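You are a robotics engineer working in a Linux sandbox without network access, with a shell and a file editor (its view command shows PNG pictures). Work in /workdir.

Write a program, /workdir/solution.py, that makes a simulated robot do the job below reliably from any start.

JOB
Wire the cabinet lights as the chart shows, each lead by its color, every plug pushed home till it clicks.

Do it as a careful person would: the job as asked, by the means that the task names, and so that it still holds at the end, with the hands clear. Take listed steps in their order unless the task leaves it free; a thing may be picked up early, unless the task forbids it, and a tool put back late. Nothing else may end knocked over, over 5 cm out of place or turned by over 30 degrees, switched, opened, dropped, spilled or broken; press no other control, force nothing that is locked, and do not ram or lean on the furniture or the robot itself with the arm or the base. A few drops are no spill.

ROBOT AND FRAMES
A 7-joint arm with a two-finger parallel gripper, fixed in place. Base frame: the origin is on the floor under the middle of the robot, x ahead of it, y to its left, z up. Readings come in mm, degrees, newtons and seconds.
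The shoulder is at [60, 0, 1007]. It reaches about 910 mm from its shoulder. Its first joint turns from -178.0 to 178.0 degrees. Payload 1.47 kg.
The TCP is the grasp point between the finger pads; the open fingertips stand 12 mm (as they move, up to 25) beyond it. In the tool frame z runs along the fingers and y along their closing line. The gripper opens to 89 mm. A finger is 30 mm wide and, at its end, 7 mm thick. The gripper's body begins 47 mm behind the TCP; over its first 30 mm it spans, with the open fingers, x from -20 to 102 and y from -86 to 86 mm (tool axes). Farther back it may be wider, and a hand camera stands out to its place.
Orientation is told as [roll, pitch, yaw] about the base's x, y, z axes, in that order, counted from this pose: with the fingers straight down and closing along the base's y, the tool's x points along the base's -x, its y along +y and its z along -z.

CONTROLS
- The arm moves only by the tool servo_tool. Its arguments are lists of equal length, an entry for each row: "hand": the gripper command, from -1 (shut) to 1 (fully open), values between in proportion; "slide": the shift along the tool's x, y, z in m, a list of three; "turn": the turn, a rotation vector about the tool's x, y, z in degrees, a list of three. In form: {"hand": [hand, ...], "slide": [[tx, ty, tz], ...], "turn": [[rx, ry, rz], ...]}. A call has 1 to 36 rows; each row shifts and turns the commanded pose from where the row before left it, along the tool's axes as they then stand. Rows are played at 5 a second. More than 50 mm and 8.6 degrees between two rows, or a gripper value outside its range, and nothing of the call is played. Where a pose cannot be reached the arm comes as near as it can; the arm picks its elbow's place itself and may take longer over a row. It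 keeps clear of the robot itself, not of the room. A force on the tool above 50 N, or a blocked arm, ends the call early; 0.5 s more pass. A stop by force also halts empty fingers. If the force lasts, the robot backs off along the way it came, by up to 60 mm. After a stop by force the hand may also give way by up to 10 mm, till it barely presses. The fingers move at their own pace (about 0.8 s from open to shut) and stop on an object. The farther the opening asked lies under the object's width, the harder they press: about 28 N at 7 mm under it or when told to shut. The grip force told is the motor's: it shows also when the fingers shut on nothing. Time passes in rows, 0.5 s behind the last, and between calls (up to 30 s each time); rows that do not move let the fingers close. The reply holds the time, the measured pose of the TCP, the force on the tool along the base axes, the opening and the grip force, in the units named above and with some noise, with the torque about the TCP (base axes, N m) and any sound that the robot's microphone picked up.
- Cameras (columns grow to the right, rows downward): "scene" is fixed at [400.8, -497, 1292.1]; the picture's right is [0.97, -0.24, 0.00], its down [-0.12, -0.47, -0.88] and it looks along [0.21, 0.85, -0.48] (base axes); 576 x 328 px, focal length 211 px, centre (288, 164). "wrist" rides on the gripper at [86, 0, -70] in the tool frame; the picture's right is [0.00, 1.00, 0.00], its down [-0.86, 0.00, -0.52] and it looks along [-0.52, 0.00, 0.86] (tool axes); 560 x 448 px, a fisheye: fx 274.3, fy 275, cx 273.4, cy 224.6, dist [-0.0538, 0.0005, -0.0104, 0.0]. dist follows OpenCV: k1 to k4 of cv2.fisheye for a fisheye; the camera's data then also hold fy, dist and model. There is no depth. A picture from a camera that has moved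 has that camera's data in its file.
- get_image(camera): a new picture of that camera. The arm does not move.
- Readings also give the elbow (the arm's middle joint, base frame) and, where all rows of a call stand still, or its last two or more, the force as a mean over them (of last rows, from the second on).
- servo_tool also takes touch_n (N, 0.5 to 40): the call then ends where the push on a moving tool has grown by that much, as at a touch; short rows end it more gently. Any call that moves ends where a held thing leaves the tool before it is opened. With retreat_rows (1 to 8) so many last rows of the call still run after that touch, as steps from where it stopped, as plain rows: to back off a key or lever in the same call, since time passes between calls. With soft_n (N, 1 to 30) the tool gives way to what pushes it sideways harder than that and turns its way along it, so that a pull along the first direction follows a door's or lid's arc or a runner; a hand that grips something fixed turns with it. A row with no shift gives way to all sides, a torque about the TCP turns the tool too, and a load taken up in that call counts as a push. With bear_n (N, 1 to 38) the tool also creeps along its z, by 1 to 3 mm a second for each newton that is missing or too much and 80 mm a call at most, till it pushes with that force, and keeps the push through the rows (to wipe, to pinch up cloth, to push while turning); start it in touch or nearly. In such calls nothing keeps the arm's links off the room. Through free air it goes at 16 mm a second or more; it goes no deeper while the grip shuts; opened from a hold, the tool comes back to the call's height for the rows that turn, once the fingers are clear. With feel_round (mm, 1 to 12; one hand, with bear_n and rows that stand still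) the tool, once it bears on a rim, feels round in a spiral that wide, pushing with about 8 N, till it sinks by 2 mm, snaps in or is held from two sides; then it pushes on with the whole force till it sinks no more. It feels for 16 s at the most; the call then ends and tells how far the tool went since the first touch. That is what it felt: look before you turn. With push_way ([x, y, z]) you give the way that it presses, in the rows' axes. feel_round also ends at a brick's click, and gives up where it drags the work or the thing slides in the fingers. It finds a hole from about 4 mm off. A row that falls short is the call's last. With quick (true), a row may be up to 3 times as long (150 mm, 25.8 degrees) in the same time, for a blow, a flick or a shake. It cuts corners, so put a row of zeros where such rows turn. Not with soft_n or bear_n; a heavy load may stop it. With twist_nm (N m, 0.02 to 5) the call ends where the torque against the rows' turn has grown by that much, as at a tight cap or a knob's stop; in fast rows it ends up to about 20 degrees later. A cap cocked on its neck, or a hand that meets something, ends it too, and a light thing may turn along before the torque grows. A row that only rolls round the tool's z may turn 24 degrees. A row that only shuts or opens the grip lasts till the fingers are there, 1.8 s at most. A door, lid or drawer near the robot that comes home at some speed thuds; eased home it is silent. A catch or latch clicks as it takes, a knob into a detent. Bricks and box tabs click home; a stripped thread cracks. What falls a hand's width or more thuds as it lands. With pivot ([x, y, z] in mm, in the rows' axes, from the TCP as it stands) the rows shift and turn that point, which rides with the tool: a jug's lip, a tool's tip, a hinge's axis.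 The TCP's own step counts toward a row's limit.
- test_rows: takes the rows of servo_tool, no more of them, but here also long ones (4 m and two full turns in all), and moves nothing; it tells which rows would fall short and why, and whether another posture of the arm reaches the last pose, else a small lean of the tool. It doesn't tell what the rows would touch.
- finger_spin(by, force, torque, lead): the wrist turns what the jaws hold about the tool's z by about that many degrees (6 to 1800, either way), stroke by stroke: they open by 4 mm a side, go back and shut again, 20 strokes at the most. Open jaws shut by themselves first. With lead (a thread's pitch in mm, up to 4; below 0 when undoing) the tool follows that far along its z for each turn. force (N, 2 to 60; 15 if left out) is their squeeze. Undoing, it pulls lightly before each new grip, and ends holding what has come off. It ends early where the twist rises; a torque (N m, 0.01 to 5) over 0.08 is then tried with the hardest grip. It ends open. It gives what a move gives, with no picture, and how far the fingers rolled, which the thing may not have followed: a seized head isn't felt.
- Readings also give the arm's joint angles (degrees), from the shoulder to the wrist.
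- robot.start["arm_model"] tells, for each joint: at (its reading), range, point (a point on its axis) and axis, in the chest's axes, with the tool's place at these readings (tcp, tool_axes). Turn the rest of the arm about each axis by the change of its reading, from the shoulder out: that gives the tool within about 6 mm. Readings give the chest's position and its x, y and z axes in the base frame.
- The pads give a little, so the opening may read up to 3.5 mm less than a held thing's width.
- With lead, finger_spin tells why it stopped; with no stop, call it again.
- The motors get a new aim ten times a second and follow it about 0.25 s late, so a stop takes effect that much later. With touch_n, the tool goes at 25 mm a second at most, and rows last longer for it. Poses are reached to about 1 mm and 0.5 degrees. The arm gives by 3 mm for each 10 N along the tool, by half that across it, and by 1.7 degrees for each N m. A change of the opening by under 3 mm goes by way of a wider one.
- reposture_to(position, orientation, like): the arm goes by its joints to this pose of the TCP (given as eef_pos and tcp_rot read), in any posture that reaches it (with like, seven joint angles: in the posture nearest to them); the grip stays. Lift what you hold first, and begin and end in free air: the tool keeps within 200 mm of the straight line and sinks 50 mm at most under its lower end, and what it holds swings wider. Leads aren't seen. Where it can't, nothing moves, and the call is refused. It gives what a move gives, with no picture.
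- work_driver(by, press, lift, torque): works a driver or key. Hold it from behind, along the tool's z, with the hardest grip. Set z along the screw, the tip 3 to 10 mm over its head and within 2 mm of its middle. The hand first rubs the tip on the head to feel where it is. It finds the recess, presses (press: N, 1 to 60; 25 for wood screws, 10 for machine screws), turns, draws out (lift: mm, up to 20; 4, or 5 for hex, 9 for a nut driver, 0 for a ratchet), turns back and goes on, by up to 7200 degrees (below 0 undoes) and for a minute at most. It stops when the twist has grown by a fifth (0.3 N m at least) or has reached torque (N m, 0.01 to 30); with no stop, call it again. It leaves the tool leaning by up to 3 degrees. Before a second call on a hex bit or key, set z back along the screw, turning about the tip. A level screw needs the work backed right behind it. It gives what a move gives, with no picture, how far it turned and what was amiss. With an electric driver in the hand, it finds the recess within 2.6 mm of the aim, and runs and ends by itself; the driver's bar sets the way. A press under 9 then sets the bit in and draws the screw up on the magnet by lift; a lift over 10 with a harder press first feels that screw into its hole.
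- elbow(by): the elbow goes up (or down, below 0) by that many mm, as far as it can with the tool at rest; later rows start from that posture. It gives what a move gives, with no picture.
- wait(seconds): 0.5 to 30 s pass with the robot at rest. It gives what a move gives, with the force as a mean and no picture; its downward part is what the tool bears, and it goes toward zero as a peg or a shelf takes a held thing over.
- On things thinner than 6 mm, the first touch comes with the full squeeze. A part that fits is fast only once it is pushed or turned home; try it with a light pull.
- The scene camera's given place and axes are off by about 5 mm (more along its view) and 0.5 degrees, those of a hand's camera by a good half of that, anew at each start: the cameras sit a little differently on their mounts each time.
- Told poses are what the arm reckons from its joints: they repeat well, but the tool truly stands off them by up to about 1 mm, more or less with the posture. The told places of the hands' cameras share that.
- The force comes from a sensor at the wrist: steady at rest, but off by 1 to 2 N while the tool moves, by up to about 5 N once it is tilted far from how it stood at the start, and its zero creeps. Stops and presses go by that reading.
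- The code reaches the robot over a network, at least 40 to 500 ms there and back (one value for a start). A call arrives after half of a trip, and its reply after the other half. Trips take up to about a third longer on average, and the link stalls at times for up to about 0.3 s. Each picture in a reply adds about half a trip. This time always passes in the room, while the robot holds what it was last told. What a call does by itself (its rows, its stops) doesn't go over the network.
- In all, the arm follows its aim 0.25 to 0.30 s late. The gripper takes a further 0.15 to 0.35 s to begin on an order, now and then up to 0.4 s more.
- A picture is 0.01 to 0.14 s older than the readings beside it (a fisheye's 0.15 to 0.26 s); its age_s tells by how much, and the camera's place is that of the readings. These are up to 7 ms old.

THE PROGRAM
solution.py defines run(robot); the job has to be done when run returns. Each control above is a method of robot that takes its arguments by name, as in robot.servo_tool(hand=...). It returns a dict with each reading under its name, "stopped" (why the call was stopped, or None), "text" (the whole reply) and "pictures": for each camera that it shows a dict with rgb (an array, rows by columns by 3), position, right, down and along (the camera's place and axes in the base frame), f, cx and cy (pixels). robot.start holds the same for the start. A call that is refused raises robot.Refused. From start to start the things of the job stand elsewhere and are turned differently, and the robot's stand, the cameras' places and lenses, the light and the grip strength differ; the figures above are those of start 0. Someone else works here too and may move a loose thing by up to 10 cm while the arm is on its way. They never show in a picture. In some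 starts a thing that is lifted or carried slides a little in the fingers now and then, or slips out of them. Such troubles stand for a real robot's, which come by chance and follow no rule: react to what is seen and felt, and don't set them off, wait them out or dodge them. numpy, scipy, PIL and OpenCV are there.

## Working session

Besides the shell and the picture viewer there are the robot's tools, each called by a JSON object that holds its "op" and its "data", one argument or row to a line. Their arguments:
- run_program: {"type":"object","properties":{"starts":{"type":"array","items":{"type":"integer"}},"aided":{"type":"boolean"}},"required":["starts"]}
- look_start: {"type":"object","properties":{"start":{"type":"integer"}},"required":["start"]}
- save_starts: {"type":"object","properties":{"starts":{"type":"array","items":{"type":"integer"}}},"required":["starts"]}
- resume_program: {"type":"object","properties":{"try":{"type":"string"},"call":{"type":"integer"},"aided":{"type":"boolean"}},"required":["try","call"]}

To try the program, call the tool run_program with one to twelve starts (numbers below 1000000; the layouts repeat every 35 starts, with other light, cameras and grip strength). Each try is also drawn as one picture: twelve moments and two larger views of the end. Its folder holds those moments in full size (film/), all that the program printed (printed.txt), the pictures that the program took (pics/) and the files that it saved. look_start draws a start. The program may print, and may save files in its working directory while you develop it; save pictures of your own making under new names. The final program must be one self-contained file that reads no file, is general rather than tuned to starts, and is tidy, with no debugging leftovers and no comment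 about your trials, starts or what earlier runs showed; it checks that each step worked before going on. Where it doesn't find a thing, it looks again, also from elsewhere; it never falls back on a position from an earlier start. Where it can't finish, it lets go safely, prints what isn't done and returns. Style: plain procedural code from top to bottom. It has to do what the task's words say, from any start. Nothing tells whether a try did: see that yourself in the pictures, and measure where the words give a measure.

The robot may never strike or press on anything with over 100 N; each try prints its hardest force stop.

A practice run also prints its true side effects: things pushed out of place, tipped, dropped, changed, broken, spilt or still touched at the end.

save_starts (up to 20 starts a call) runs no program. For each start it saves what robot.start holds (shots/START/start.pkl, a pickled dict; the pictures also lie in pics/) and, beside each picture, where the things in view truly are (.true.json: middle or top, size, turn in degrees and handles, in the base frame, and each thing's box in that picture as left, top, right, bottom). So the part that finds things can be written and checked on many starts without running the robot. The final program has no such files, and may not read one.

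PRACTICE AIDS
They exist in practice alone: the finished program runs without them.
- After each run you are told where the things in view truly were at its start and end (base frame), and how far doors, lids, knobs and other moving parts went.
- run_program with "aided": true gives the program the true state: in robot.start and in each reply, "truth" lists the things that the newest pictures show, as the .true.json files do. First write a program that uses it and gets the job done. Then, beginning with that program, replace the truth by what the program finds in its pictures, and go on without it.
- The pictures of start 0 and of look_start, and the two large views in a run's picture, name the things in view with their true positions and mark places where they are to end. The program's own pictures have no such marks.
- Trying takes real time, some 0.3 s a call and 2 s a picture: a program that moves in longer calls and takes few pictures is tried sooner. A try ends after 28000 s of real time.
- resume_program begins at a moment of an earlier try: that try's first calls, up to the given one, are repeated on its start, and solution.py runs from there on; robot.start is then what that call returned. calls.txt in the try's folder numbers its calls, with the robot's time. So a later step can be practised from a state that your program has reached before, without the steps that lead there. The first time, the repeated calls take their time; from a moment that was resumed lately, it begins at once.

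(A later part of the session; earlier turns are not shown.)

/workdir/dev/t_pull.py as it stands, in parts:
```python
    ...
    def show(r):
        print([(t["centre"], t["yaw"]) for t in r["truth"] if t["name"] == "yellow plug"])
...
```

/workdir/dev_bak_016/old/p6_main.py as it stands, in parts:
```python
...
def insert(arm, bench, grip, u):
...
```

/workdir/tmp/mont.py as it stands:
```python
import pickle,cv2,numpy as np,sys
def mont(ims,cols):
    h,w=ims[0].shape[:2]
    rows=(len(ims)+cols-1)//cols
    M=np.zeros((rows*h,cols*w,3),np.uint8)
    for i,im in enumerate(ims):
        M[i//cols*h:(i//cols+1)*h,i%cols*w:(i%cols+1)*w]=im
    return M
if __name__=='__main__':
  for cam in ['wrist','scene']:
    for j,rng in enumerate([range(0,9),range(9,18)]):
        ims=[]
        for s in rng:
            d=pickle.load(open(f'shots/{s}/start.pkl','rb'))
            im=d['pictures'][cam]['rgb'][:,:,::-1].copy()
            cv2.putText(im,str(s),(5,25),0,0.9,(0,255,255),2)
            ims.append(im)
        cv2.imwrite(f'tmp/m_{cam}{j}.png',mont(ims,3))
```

View /workdir/tmp/show.png

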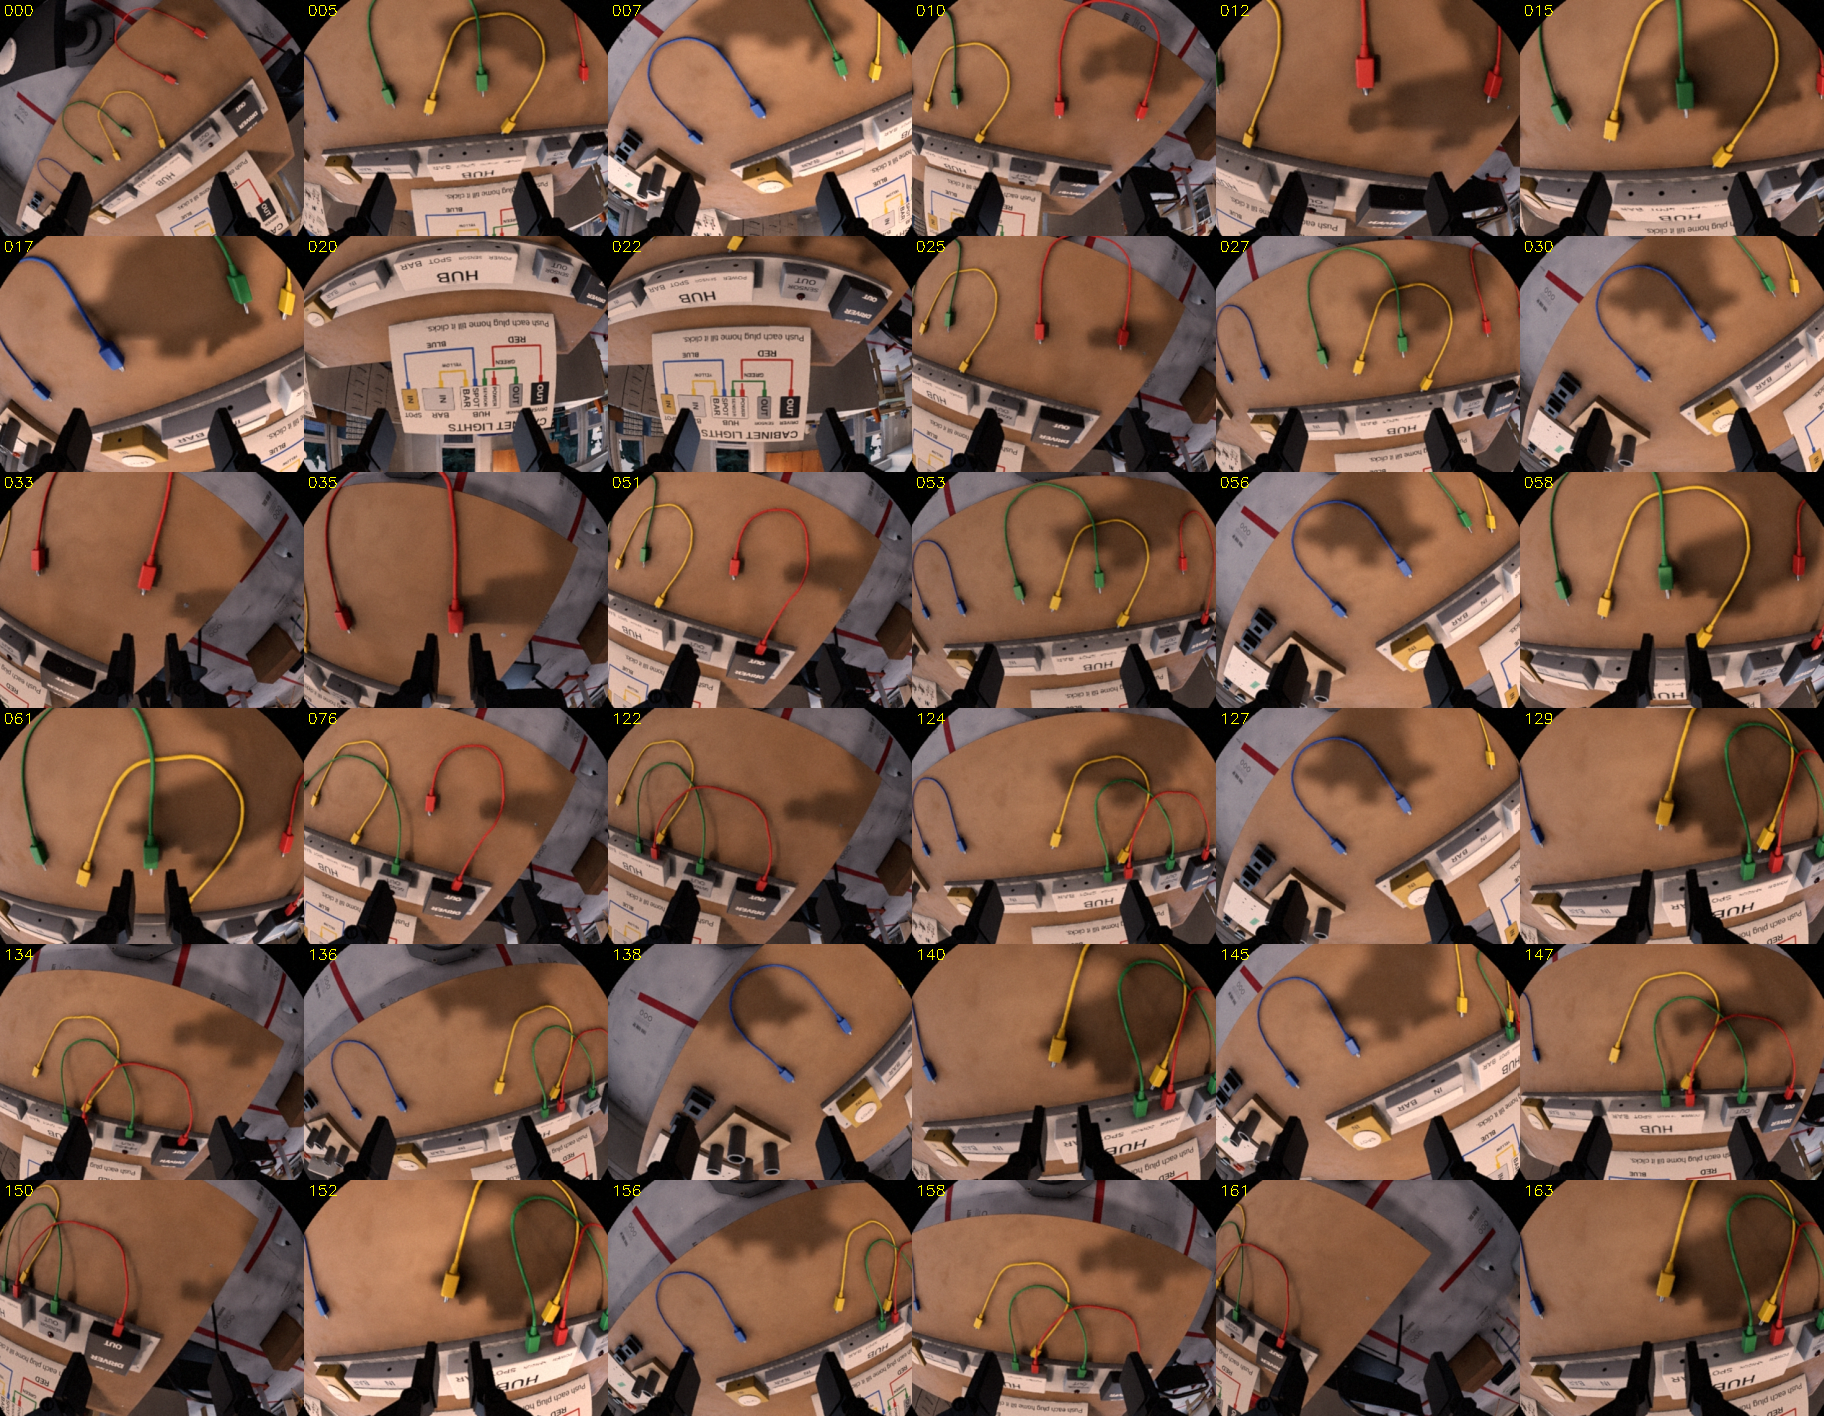

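```bash
cd /workdir && cat > tmp/lib.py <<'EOF'
import sys,json,glob,cv2,numpy as np,runpy
sys.path.insert(0,'/workdir/tmp')
from mont import mont
def load(f):
    d=json.load(open(f[:-4]+'.json'))
    d={k:(np.array(v) if isinstance(v,list) else v) for k,v in d.items()}
    d['rgb']=cv2.imread(f)[:,:,::-1].copy(); return d
EOF
cat runs/021_start919934/pics/129_wrist.json; python3 - <<'EOF'
import sys; sys.path.insert(0,'/workdir/tmp')
from lib import *
S=runpy.run_path('/workdir/solution_final.py')
ims=[]
for n in ['129','140','124','058']:
    p=load(f'/workdir/runs/021_start919934/pics/{n}_wrist.png')
    lab,wood=S['color_labels'](p['rgb'])
    soft=cv2.GaussianBlur(p['rgb'].astype('f4'),(0,0),.6);h,s,v=cv2.split(cv2.cvtColor(soft,cv2.COLOR_RGB2HSV))
    print(n,'wood hue',np.percentile(h[wood],[5,50,95]).round(1),'sat',np.percentile(s[wood],[5,50,95]).round(2))
    y=(h>30)&(h<70)&(s>.7)&(v>50); print('  yellowish hue',np.percentile(h[y],[5,25,50,75,95]).round(1),'sat',np.percentile(s[y],[5,50,95]).round(2))
    pal=np.array([[0,0,0],[0,0,255],[0,255,0],[0,255,255],[255,0,0]],'u1');o=pal[lab];o[wood&(lab==0)]=70
    ims+= [p['rgb'][20:330,130:500,::-1].copy(),o[20:330,130:500].copy()]
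cv2.imwrite('/workdir/tmp/show.png',mont(ims,4))
EOF
```

```text
{"position": [360.5, 327.3, 913.1], "right": [-0.5424, 0.8401, 0.0033], "down": [0.6957, 0.4469, 0.5623], "along": [0.4709, 0.3073, -0.8269], "f": 274.3, "cx": 273.4, "cy": 224.6, "fy": 275.0, "dist": [-0.0538, 0.0005, -0.0104, 0.0], "model": "fisheye", "age_s": 0.245}129 wood hue [14.1 22.1 27.3] sat [0.22 0.5  0.71]
  yellowish hue [30.8 34.  37.4 39.1 41. ] sat [0.72 0.81 0.93]
140 wood hue [14.1 22.1 27.6] sat [0.22 0.5  0.72]
  yellowish hue [30.8 34.1 37.4 39.  40.9] sat [0.72 0.81 0.94]
124 wood hue [14.5 22.2 25.2] sat [0.22 0.51 0.64]
  yellowish hue [30.7 32.6 35.9 37.9 40.3] sat [0.71 0.78 0.91]
058 wood hue [14.  22.2 27.7] sat [0.22 0.52 0.69]
  yellowish hue [30.9 34.8 38.1 39.8 40.9] sat [0.71 0.78 0.91]
```

View /workdir/tmp/show.png

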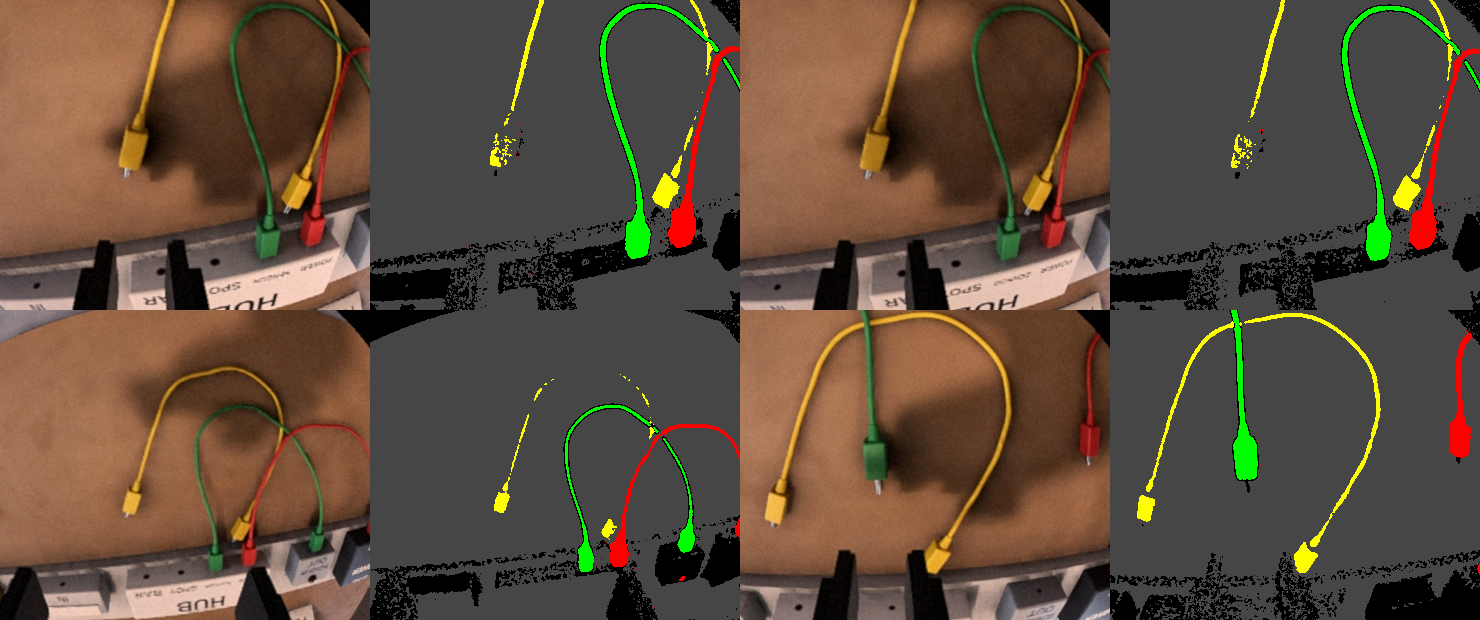

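```bash
cd /workdir && cat > tmp/cast.py <<'EOF'
import sys,re,os; sys.path.insert(0,'/workdir/tmp')
from lib import *
seen={}
for r in sorted(glob.glob('/workdir/runs/01[1-8]_*')+glob.glob('/workdir/runs/021_*')):
    fs=sorted(glob.glob(r+'/pics/*_wrist.png'))
    if len(fs)>40: seen[int(r.split('start')[-1])]=fs
rows=[]
for s,fs in seen.items():
    W=[];Y=[]
    for f in fs[9:60:2]:
        rgb=cv2.imread(f)[:260,60:500,::-1].astype('f4');soft=cv2.GaussianBlur(rgb,(0,0),.6);h,sa,v=cv2.split(cv2.cvtColor(soft,cv2.COLOR_RGB2HSV))
        w=(h>10)&(h<40)&(sa>.15)&(v>40)
        m=np.median(soft[w]/soft[w][:,1:2],axis=0);W.append([m[0],m[2],np.median(h[w]),np.median(sa[w]),np.median(v[w])])
        y=cv2.erode(((h>np.median(h[w])+9)&(h<75)&(sa>np.median(sa[w])+.12)&(v>40)).astype('u1'),np.ones((6,6),'u1'))>0
        if y.sum()>15: Y.append(np.percentile(h[y],10))
    W=np.array(W);rows.append((np.median(W[:,2]),s,np.median(W,0),W.std(0),min(Y),np.median(Y)))
rows.sort(key=lambda r:r[0])
for _,s,m,sd,y0,y1 in rows[:12]+rows[28:34]+rows[-10:]: print(s,'R/G %.3f±%.3f B/G %.3f±%.3f hue %.1f±%.1f sat %.2f v %.0f'%(m[0],sd[0],m[1],sd[1],m[2],sd[2],m[3],m[4]),'yellow %.1f %.1f'%(y0,y1))
A=np.array([r[2] for r in rows]);print(len(A),np.percentile(A,[0,10,50,90,100],axis=0).round(3))
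EOF
python3 tmp/cast.py
```

```text
919934 R/G 1.499±0.023 B/G 0.692±0.012 hue 22.5±0.2 sat 0.54 v 147 yellow 32.2 37.0
42 R/G 1.353±0.012 B/G 0.724±0.008 hue 26.6±0.3 sat 0.47 v 133 yellow 37.2 41.9
45 R/G 1.321±0.012 B/G 0.743±0.007 hue 26.8±0.4 sat 0.44 v 141 yellow 37.8 41.7
52 R/G 1.325±0.009 B/G 0.739±0.006 hue 26.9±0.3 sat 0.44 v 124 yellow 37.9 43.4
625222 R/G 1.293±0.012 B/G 0.761±0.005 hue 27.0±0.3 sat 0.41 v 148 yellow 38.0 43.1
75757 R/G 1.330±0.010 B/G 0.728±0.007 hue 27.2±0.3 sat 0.45 v 158 yellow 37.5 42.7
53535 R/G 1.298±0.009 B/G 0.752±0.007 hue 27.2±0.3 sat 0.42 v 122 yellow 40.2 43.6
366130 R/G 1.299±0.012 B/G 0.752±0.009 hue 27.3±0.4 sat 0.42 v 129 yellow 39.2 42.7
212121 R/G 1.276±0.011 B/G 0.767±0.008 hue 27.4±0.4 sat 0.40 v 138 yellow 38.8 43.3
3171 R/G 1.304±0.015 B/G 0.745±0.008 hue 27.4±0.4 sat 0.43 v 160 yellow 38.0 42.3
800028 R/G 1.262±0.009 B/G 0.780±0.006 hue 27.5±0.4 sat 0.38 v 139 yellow 39.2 45.3
855611 R/G 1.288±0.007 B/G 0.754±0.004 hue 27.6±0.2 sat 0.42 v 147 yellow 37.8 43.9
83312 R/G 1.284±0.008 B/G 0.743±0.006 hue 28.6±0.3 sat 0.42 v 133 yellow 39.0 44.3
12608 R/G 1.288±0.008 B/G 0.740±0.008 hue 28.7±0.3 sat 0.42 v 138 yellow 40.0 44.2
11582 R/G 1.265±0.010 B/G 0.762±0.007 hue 28.7±0.4 sat 0.40 v 134 yellow 39.9 44.4
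178905 R/G 1.275±0.012 B/G 0.746±0.007 hue 28.8±0.3 sat 0.42 v 141 yellow 40.2 43.2
5273 R/G 1.278±0.008 B/G 0.743±0.007 hue 29.0±0.3 sat 0.42 v 123 yellow 39.6 44.6
37 R/G 1.280±0.011 B/G 0.738±0.006 hue 29.1±0.4 sat 0.43 v 150 yellow 38.6 45.8
761311 R/G 1.251±0.010 B/G 0.745±0.009 hue 30.4±0.4 sat 0.41 v 127 yellow 42.2 45.0
86868 R/G 1.224±0.011 B/G 0.767±0.007 hue 30.5±0.4 sat 0.37 v 140 yellow 41.1 46.8
114656 R/G 1.244±0.012 B/G 0.745±0.008 hue 30.7±0.4 sat 0.40 v 145 yellow 41.4 45.0
44 R/G 1.251±0.010 B/G 0.741±0.008 hue 30.8±0.4 sat 0.41 v 130 yellow 41.5 45.0
248632 R/G 1.226±0.009 B/G 0.760±0.005 hue 31.0±0.4 sat 0.38 v 138 yellow 42.4 47.0
33 R/G 1.244±0.008 B/G 0.740±0.006 hue 31.0±0.3 sat 0.41 v 141 yellow 41.3 45.9
424390 R/G 1.232±0.010 B/G 0.747±0.007 hue 31.4±0.3 sat 0.40 v 128 yellow 42.2 46.5
687582 R/G 1.231±0.012 B/G 0.750±0.008 hue 31.5±0.3 sat 0.39 v 137 yellow 41.8 46.3
30 R/G 1.204±0.009 B/G 0.759±0.007 hue 32.8±0.5 sat 0.37 v 129 yellow 44.2 47.9
434343 R/G 1.167±0.008 B/G 0.784±0.007 hue 34.4±0.6 sat 0.33 v 139 yellow 45.8 50.0
66 [[  1.167   0.692  22.488   0.33  111.794]
 [  1.223   0.738  27.281   0.368 122.504]
 [  1.251   0.76   29.042   0.396 134.739]
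 [  1.299   0.783  30.745   0.43  147.119]
 [  1.499   0.793  34.358   0.542 230.468]]
```

{"op": "save_starts", "data": {
  "starts": [500001,500002,500003,500004,500005,500006,500007,500008,500009,500010,500011,500012,500013,500014,500015,500016,500017,500018,500019,500020]
}}

```text
shots/500001: start.pkl, pics/000_scene.true.json, pics/000_wrist.true.json
shots/500002: start.pkl, pics/000_scene.true.json, pics/000_wrist.true.json
shots/500003: start.pkl, pics/000_scene.true.json, pics/000_wrist.true.json
shots/500004: start.pkl, pics/000_scene.true.json, pics/000_wrist.true.json
shots/500005: start.pkl, pics/000_scene.true.json, pics/000_wrist.true.json
shots/500006: start.pkl, pics/000_scene.true.json, pics/000_wrist.true.json
shots/500007: start.pkl, pics/000_scene.true.json, pics/000_wrist.true.json
shots/500008: start.pkl, pics/000_scene.true.json, pics/000_wrist.true.json
shots/500009: start.pkl, pics/000_scene.true.json, pics/000_wrist.true.json
shots/500010: start.pkl, pics/000_scene.true.json, pics/000_wrist.true.json
shots/500011: start.pkl, pics/000_scene.true.json, pics/000_wrist.true.json
shots/500012: start.pkl, pics/000_scene.true.json, pics/000_wrist.true.json
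shots/500013: start.pkl, pics/000_scene.true.json, pics/000_wrist.true.json
shots/500014: start.pkl, pics/000_scene.true.json, pics/000_wrist.true.json
shots/500015: start.pkl, pics/000_scene.true.json, pics/000_wrist.true.json
shots/500016: start.pkl, pics/000_scene.true.json, pics/000_wrist.true.json
shots/500017: start.pkl, pics/000_scene.true.json, pics/000_wrist.true.json
shots/500018: start.pkl, pics/000_scene.true.json, pics/000_wrist.true.json
shots/500019: start.pkl, pics/000_scene.true.json, pics/000_wrist.true.json
shots/500020: start.pkl, pics/000_scene.true.json, pics/000_wrist.true.json
```

```bash
ls /workdir/shots/500001 /workdir/shots/500001/pics
```

```text
/workdir/shots/500001:
pics
start.pkl

/workdir/shots/500001/pics:
000_scene.json
000_scene.png
000_scene.true.json
000_wrist.json
000_wrist.png
000_wrist.true.json
```

{"op": "save_starts", "data": {
  "starts": [500021,500022,500023,500024,500025,500026,500027,500028,500029,500030,500031,500032,500033,500034,500035,500036,500037,500038,500039,500040]
}}

```text
shots/500021: start.pkl, pics/000_scene.true.json, pics/000_wrist.true.json
shots/500022: start.pkl, pics/000_scene.true.json, pics/000_wrist.true.json
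shots/500023: start.pkl, pics/000_scene.true.json, pics/000_wrist.true.json
shots/500024: start.pkl, pics/000_scene.true.json, pics/000_wrist.true.json
shots/500025: start.pkl, pics/000_scene.true.json, pics/000_wrist.true.json
shots/500026: start.pkl, pics/000_scene.true.json, pics/000_wrist.true.json
shots/500027: start.pkl, pics/000_scene.true.json, pics/000_wrist.true.json
shots/500028: start.pkl, pics/000_scene.true.json, pics/000_wrist.true.json
shots/500029: start.pkl, pics/000_scene.true.json, pics/000_wrist.true.json
shots/500030: start.pkl, pics/000_scene.true.json, pics/000_wrist.true.json
shots/500031: start.pkl, pics/000_scene.true.json, pics/000_wrist.true.json
shots/500032: start.pkl, pics/000_scene.true.json, pics/000_wrist.true.json
shots/500033: start.pkl, pics/000_scene.true.json, pics/000_wrist.true.json
shots/500034: start.pkl, pics/000_scene.true.json, pics/000_wrist.true.json
shots/500035: start.pkl, pics/000_scene.true.json, pics/000_wrist.true.json
shots/500036: start.pkl, pics/000_scene.true.json, pics/000_wrist.true.json
shots/500037: start.pkl, pics/000_scene.true.json, pics/000_wrist.true.json
shots/500038: start.pkl, pics/000_scene.true.json, pics/000_wrist.true.json
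shots/500039: start.pkl, pics/000_scene.true.json, pics/000_wrist.true.json
shots/500040: start.pkl, pics/000_scene.true.json, pics/000_wrist.true.json
```

{"op": "save_starts", "data": {
  "starts": [500041,500042,500043,500044,500045,500046,500047,500048,500049,500050,500051,500052,500053,500054,500055,500056,500057,500058,500059,500060]
}}

```text
shots/500041: start.pkl, pics/000_scene.true.json, pics/000_wrist.true.json
shots/500042: start.pkl, pics/000_scene.true.json, pics/000_wrist.true.json
shots/500043: start.pkl, pics/000_scene.true.json, pics/000_wrist.true.json
shots/500044: start.pkl, pics/000_scene.true.json, pics/000_wrist.true.json
shots/500045: start.pkl, pics/000_scene.true.json, pics/000_wrist.true.json
shots/500046: start.pkl, pics/000_scene.true.json, pics/000_wrist.true.json
shots/500047: start.pkl, pics/000_scene.true.json, pics/000_wrist.true.json
shots/500048: start.pkl, pics/000_scene.true.json, pics/000_wrist.true.json
shots/500049: start.pkl, pics/000_scene.true.json, pics/000_wrist.true.json
shots/500050: start.pkl, pics/000_scene.true.json, pics/000_wrist.true.json
shots/500051: start.pkl, pics/000_scene.true.json, pics/000_wrist.true.json
shots/500052: start.pkl, pics/000_scene.true.json, pics/000_wrist.true.json
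shots/500053: start.pkl, pics/000_scene.true.json, pics/000_wrist.true.json
shots/500054: start.pkl, pics/000_scene.true.json, pics/000_wrist.true.json
shots/500055: start.pkl, pics/000_scene.true.json, pics/000_wrist.true.json
shots/500056: start.pkl, pics/000_scene.true.json, pics/000_wrist.true.json
shots/500057: start.pkl, pics/000_scene.true.json, pics/000_wrist.true.json
shots/500058: start.pkl, pics/000_scene.true.json, pics/000_wrist.true.json
shots/500059: start.pkl, pics/000_scene.true.json, pics/000_wrist.true.json
shots/500060: start.pkl, pics/000_scene.true.json, pics/000_wrist.true.json
```

{"op": "save_starts", "data": {
  "starts": [500061,500062,500063,500064,500065,500066,500067,500068,500069,500070,500071,500072,500073,500074,500075,500076,500077,500078,500079,500080]
}}

```text
shots/500061: start.pkl, pics/000_scene.true.json, pics/000_wrist.true.json
shots/500062: start.pkl, pics/000_scene.true.json, pics/000_wrist.true.json
shots/500063: start.pkl, pics/000_scene.true.json, pics/000_wrist.true.json
shots/500064: start.pkl, pics/000_scene.true.json, pics/000_wrist.true.json
shots/500065: start.pkl, pics/000_scene.true.json, pics/000_wrist.true.json
shots/500066: start.pkl, pics/000_scene.true.json, pics/000_wrist.true.json
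shots/500067: start.pkl, pics/000_scene.true.json, pics/000_wrist.true.json
shots/500068: start.pkl, pics/000_scene.true.json, pics/000_wrist.true.json
shots/500069: start.pkl, pics/000_scene.true.json, pics/000_wrist.true.json
shots/500070: start.pkl, pics/000_scene.true.json, pics/000_wrist.true.json
shots/500071: start.pkl, pics/000_scene.true.json, pics/000_wrist.true.json
shots/500072: start.pkl, pics/000_scene.true.json, pics/000_wrist.true.json
shots/500073: start.pkl, pics/000_scene.true.json, pics/000_wrist.true.json
shots/500074: start.pkl, pics/000_scene.true.json, pics/000_wrist.true.json
shots/500075: start.pkl, pics/000_scene.true.json, pics/000_wrist.true.json
shots/500076: start.pkl, pics/000_scene.true.json, pics/000_wrist.true.json
shots/500077: start.pkl, pics/000_scene.true.json, pics/000_wrist.true.json
shots/500078: start.pkl, pics/000_scene.true.json, pics/000_wrist.true.json
shots/500079: start.pkl, pics/000_scene.true.json, pics/000_wrist.true.json
shots/500080: start.pkl, pics/000_scene.true.json, pics/000_wrist.true.json
```

{"op": "save_starts", "data": {
  "starts": [500081,500082,500083,500084,500085,500086,500087,500088,500089,500090,500091,500092,500093,500094,500095,500096,500097,500098,500099,500100]
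}}

```text
shots/500081: start.pkl, pics/000_scene.true.json, pics/000_wrist.true.json
shots/500082: start.pkl, pics/000_scene.true.json, pics/000_wrist.true.json
shots/500083: start.pkl, pics/000_scene.true.json, pics/000_wrist.true.json
shots/500084: start.pkl, pics/000_scene.true.json, pics/000_wrist.true.json
shots/500085: start.pkl, pics/000_scene.true.json, pics/000_wrist.true.json
shots/500086: start.pkl, pics/000_scene.true.json, pics/000_wrist.true.json
shots/500087: start.pkl, pics/000_scene.true.json, pics/000_wrist.true.json
shots/500088: start.pkl, pics/000_scene.true.json, pics/000_wrist.true.json
shots/500089: start.pkl, pics/000_scene.true.json, pics/000_wrist.true.json
shots/500090: start.pkl, pics/000_scene.true.json, pics/000_wrist.true.json
shots/500091: start.pkl, pics/000_scene.true.json, pics/000_wrist.true.json
shots/500092: start.pkl, pics/000_scene.true.json, pics/000_wrist.true.json
shots/500093: start.pkl, pics/000_scene.true.json, pics/000_wrist.true.json
shots/500094: start.pkl, pics/000_scene.true.json, pics/000_wrist.true.json
shots/500095: start.pkl, pics/000_scene.true.json, pics/000_wrist.true.json
shots/500096: start.pkl, pics/000_scene.true.json, pics/000_wrist.true.json
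shots/500097: start.pkl, pics/000_scene.true.json, pics/000_wrist.true.json
shots/500098: start.pkl, pics/000_scene.true.json, pics/000_wrist.true.json
shots/500099: start.pkl, pics/000_scene.true.json, pics/000_wrist.true.json
shots/500100: start.pkl, pics/000_scene.true.json, pics/000_wrist.true.json
```

```bash
cd /workdir && cmp solution.py solution_final.py && cat > tmp/cast2.py <<'EOF'
import sys,re,os; sys.path.insert(0,'/workdir/tmp')
from lib import *
rows=[]
files={int(d.split('/')[-1]):d+'/pics/000_wrist.png' for d in glob.glob('/workdir/shots/*') if d.split('/')[-1].isdigit()}
for r in glob.glob('/workdir/runs/*start*'):
    if os.path.exists(r+'/pics/000_wrist.png') and r.split('/')[-1][:3] not in('019','020'): files.setdefault(int(r.split('start')[-1]),r+'/pics/000_wrist.png')
for s,f in files.items():
    rgb=cv2.imread(f)[:,:,::-1].astype('f4');soft=cv2.GaussianBlur(rgb,(0,0),1);h,sa,v=cv2.split(cv2.cvtColor(soft,cv2.COLOR_RGB2HSV))
    w=(h>8)&(h<50)&(sa>.2)&(v>40)
    m=np.median(soft[w]/soft[w][:,1:2],axis=0)
    we=cv2.erode(w.astype('u1'),np.ones((9,9),'u1'))>0
    noise=1.48*np.median(np.abs((rgb-soft)[we]))
    g=cv2.GaussianBlur(rgb.mean(2),(0,0),.7);g2=cv2.GaussianBlur(rgb.mean(2),(0,0),2.5)
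    gm=lambda x:np.percentile(np.hypot(cv2.Sobel(x,-1,1,0),cv2.Sobel(x,-1,0,1)),99.5)
    rows.append([s,m[0],m[2],np.median(h[w]),np.median(sa[w]),np.median(v[w]),noise,gm(g)/gm(g2)])
A=np.array(rows);np.set_printoptions(suppress=True,precision=3,linewidth=150)
print(len(A));print(np.percentile(A[:,1:],[0,2,10,50,90,98,100],axis=0))
pick=[]
for c,nm in [(1,'R/G'),(2,'B/G'),(3,'hue'),(4,'sat'),(5,'v'),(6,'noise'),(7,'sharp')]:
    o=np.argsort(A[:,c]);print(nm,[(int(A[i,0]),round(float(A[i,c]),2)) for i in list(o[:4])+list(o[-4:])])
    pick+=[int(A[i,0]) for i in (o[0],o[1],o[-2],o[-1])]
pick=list(dict.fromkeys(pick));ims=[]
for s in pick:
    im=cv2.resize(cv2.imread(files[s]),None,fx=.52,fy=.52,interpolation=cv2.INTER_AREA);cv2.putText(im,str(s),(3,15),0,.5,(0,255,255),1);ims.append(im)
cv2.imwrite('/workdir/tmp/show.png',mont(ims,6))
EOF
python3 tmp/cast2.py
```

```text
205
[[  1.071   0.736  21.612   0.227 108.279   0.605   1.684]
 [  1.172   0.746  25.301   0.316 114.02    0.628   1.749]
 [  1.195   0.761  26.942   0.336 124.342   0.68    1.875]
 [  1.23    0.78   28.619   0.367 141.909   1.078   2.093]
 [  1.269   0.8    30.811   0.399 162.154   1.758   2.286]
 [  1.314   0.812  32.19    0.427 173.554   1.964   2.414]
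 [  1.441   0.829  42.461   0.49  253.254   2.091   2.499]]
R/G [(500055, 1.07), (434343, 1.16), (7, 1.17), (500091, 1.17), (4, 1.32), (42, 1.32), (16, 1.34), (919934, 1.44)]
B/G [(4, 0.74), (919934, 0.74), (500011, 0.74), (42, 0.74), (500014, 0.82), (11, 0.82), (500100, 0.83), (500055, 0.83)]
hue [(919934, 21.61), (500100, 23.75), (31417, 25.12), (500008, 25.13), (500023, 32.54), (500068, 32.83), (434343, 33.67), (500055, 42.46)]
sat [(500055, 0.23), (500091, 0.31), (500088, 0.31), (434343, 0.31), (42, 0.44), (16, 0.44), (4, 0.44), (919934, 0.49)]
v [(500072, 108.28), (500023, 111.9), (500055, 113.06), (32, 113.38), (64646, 174.03), (178905, 174.14), (500066, 177.71), (648365, 253.25)]
noise [(500083, 0.61), (2119, 0.61), (500082, 0.62), (942938, 0.63), (500084, 1.97), (500085, 1.97), (500079, 2.0), (919934, 2.09)]
sharp [(500053, 1.68), (500076, 1.72), (83312, 1.73), (500075, 1.74), (329350, 2.42), (500100, 2.43), (323232, 2.43), (500012, 2.5)]
```

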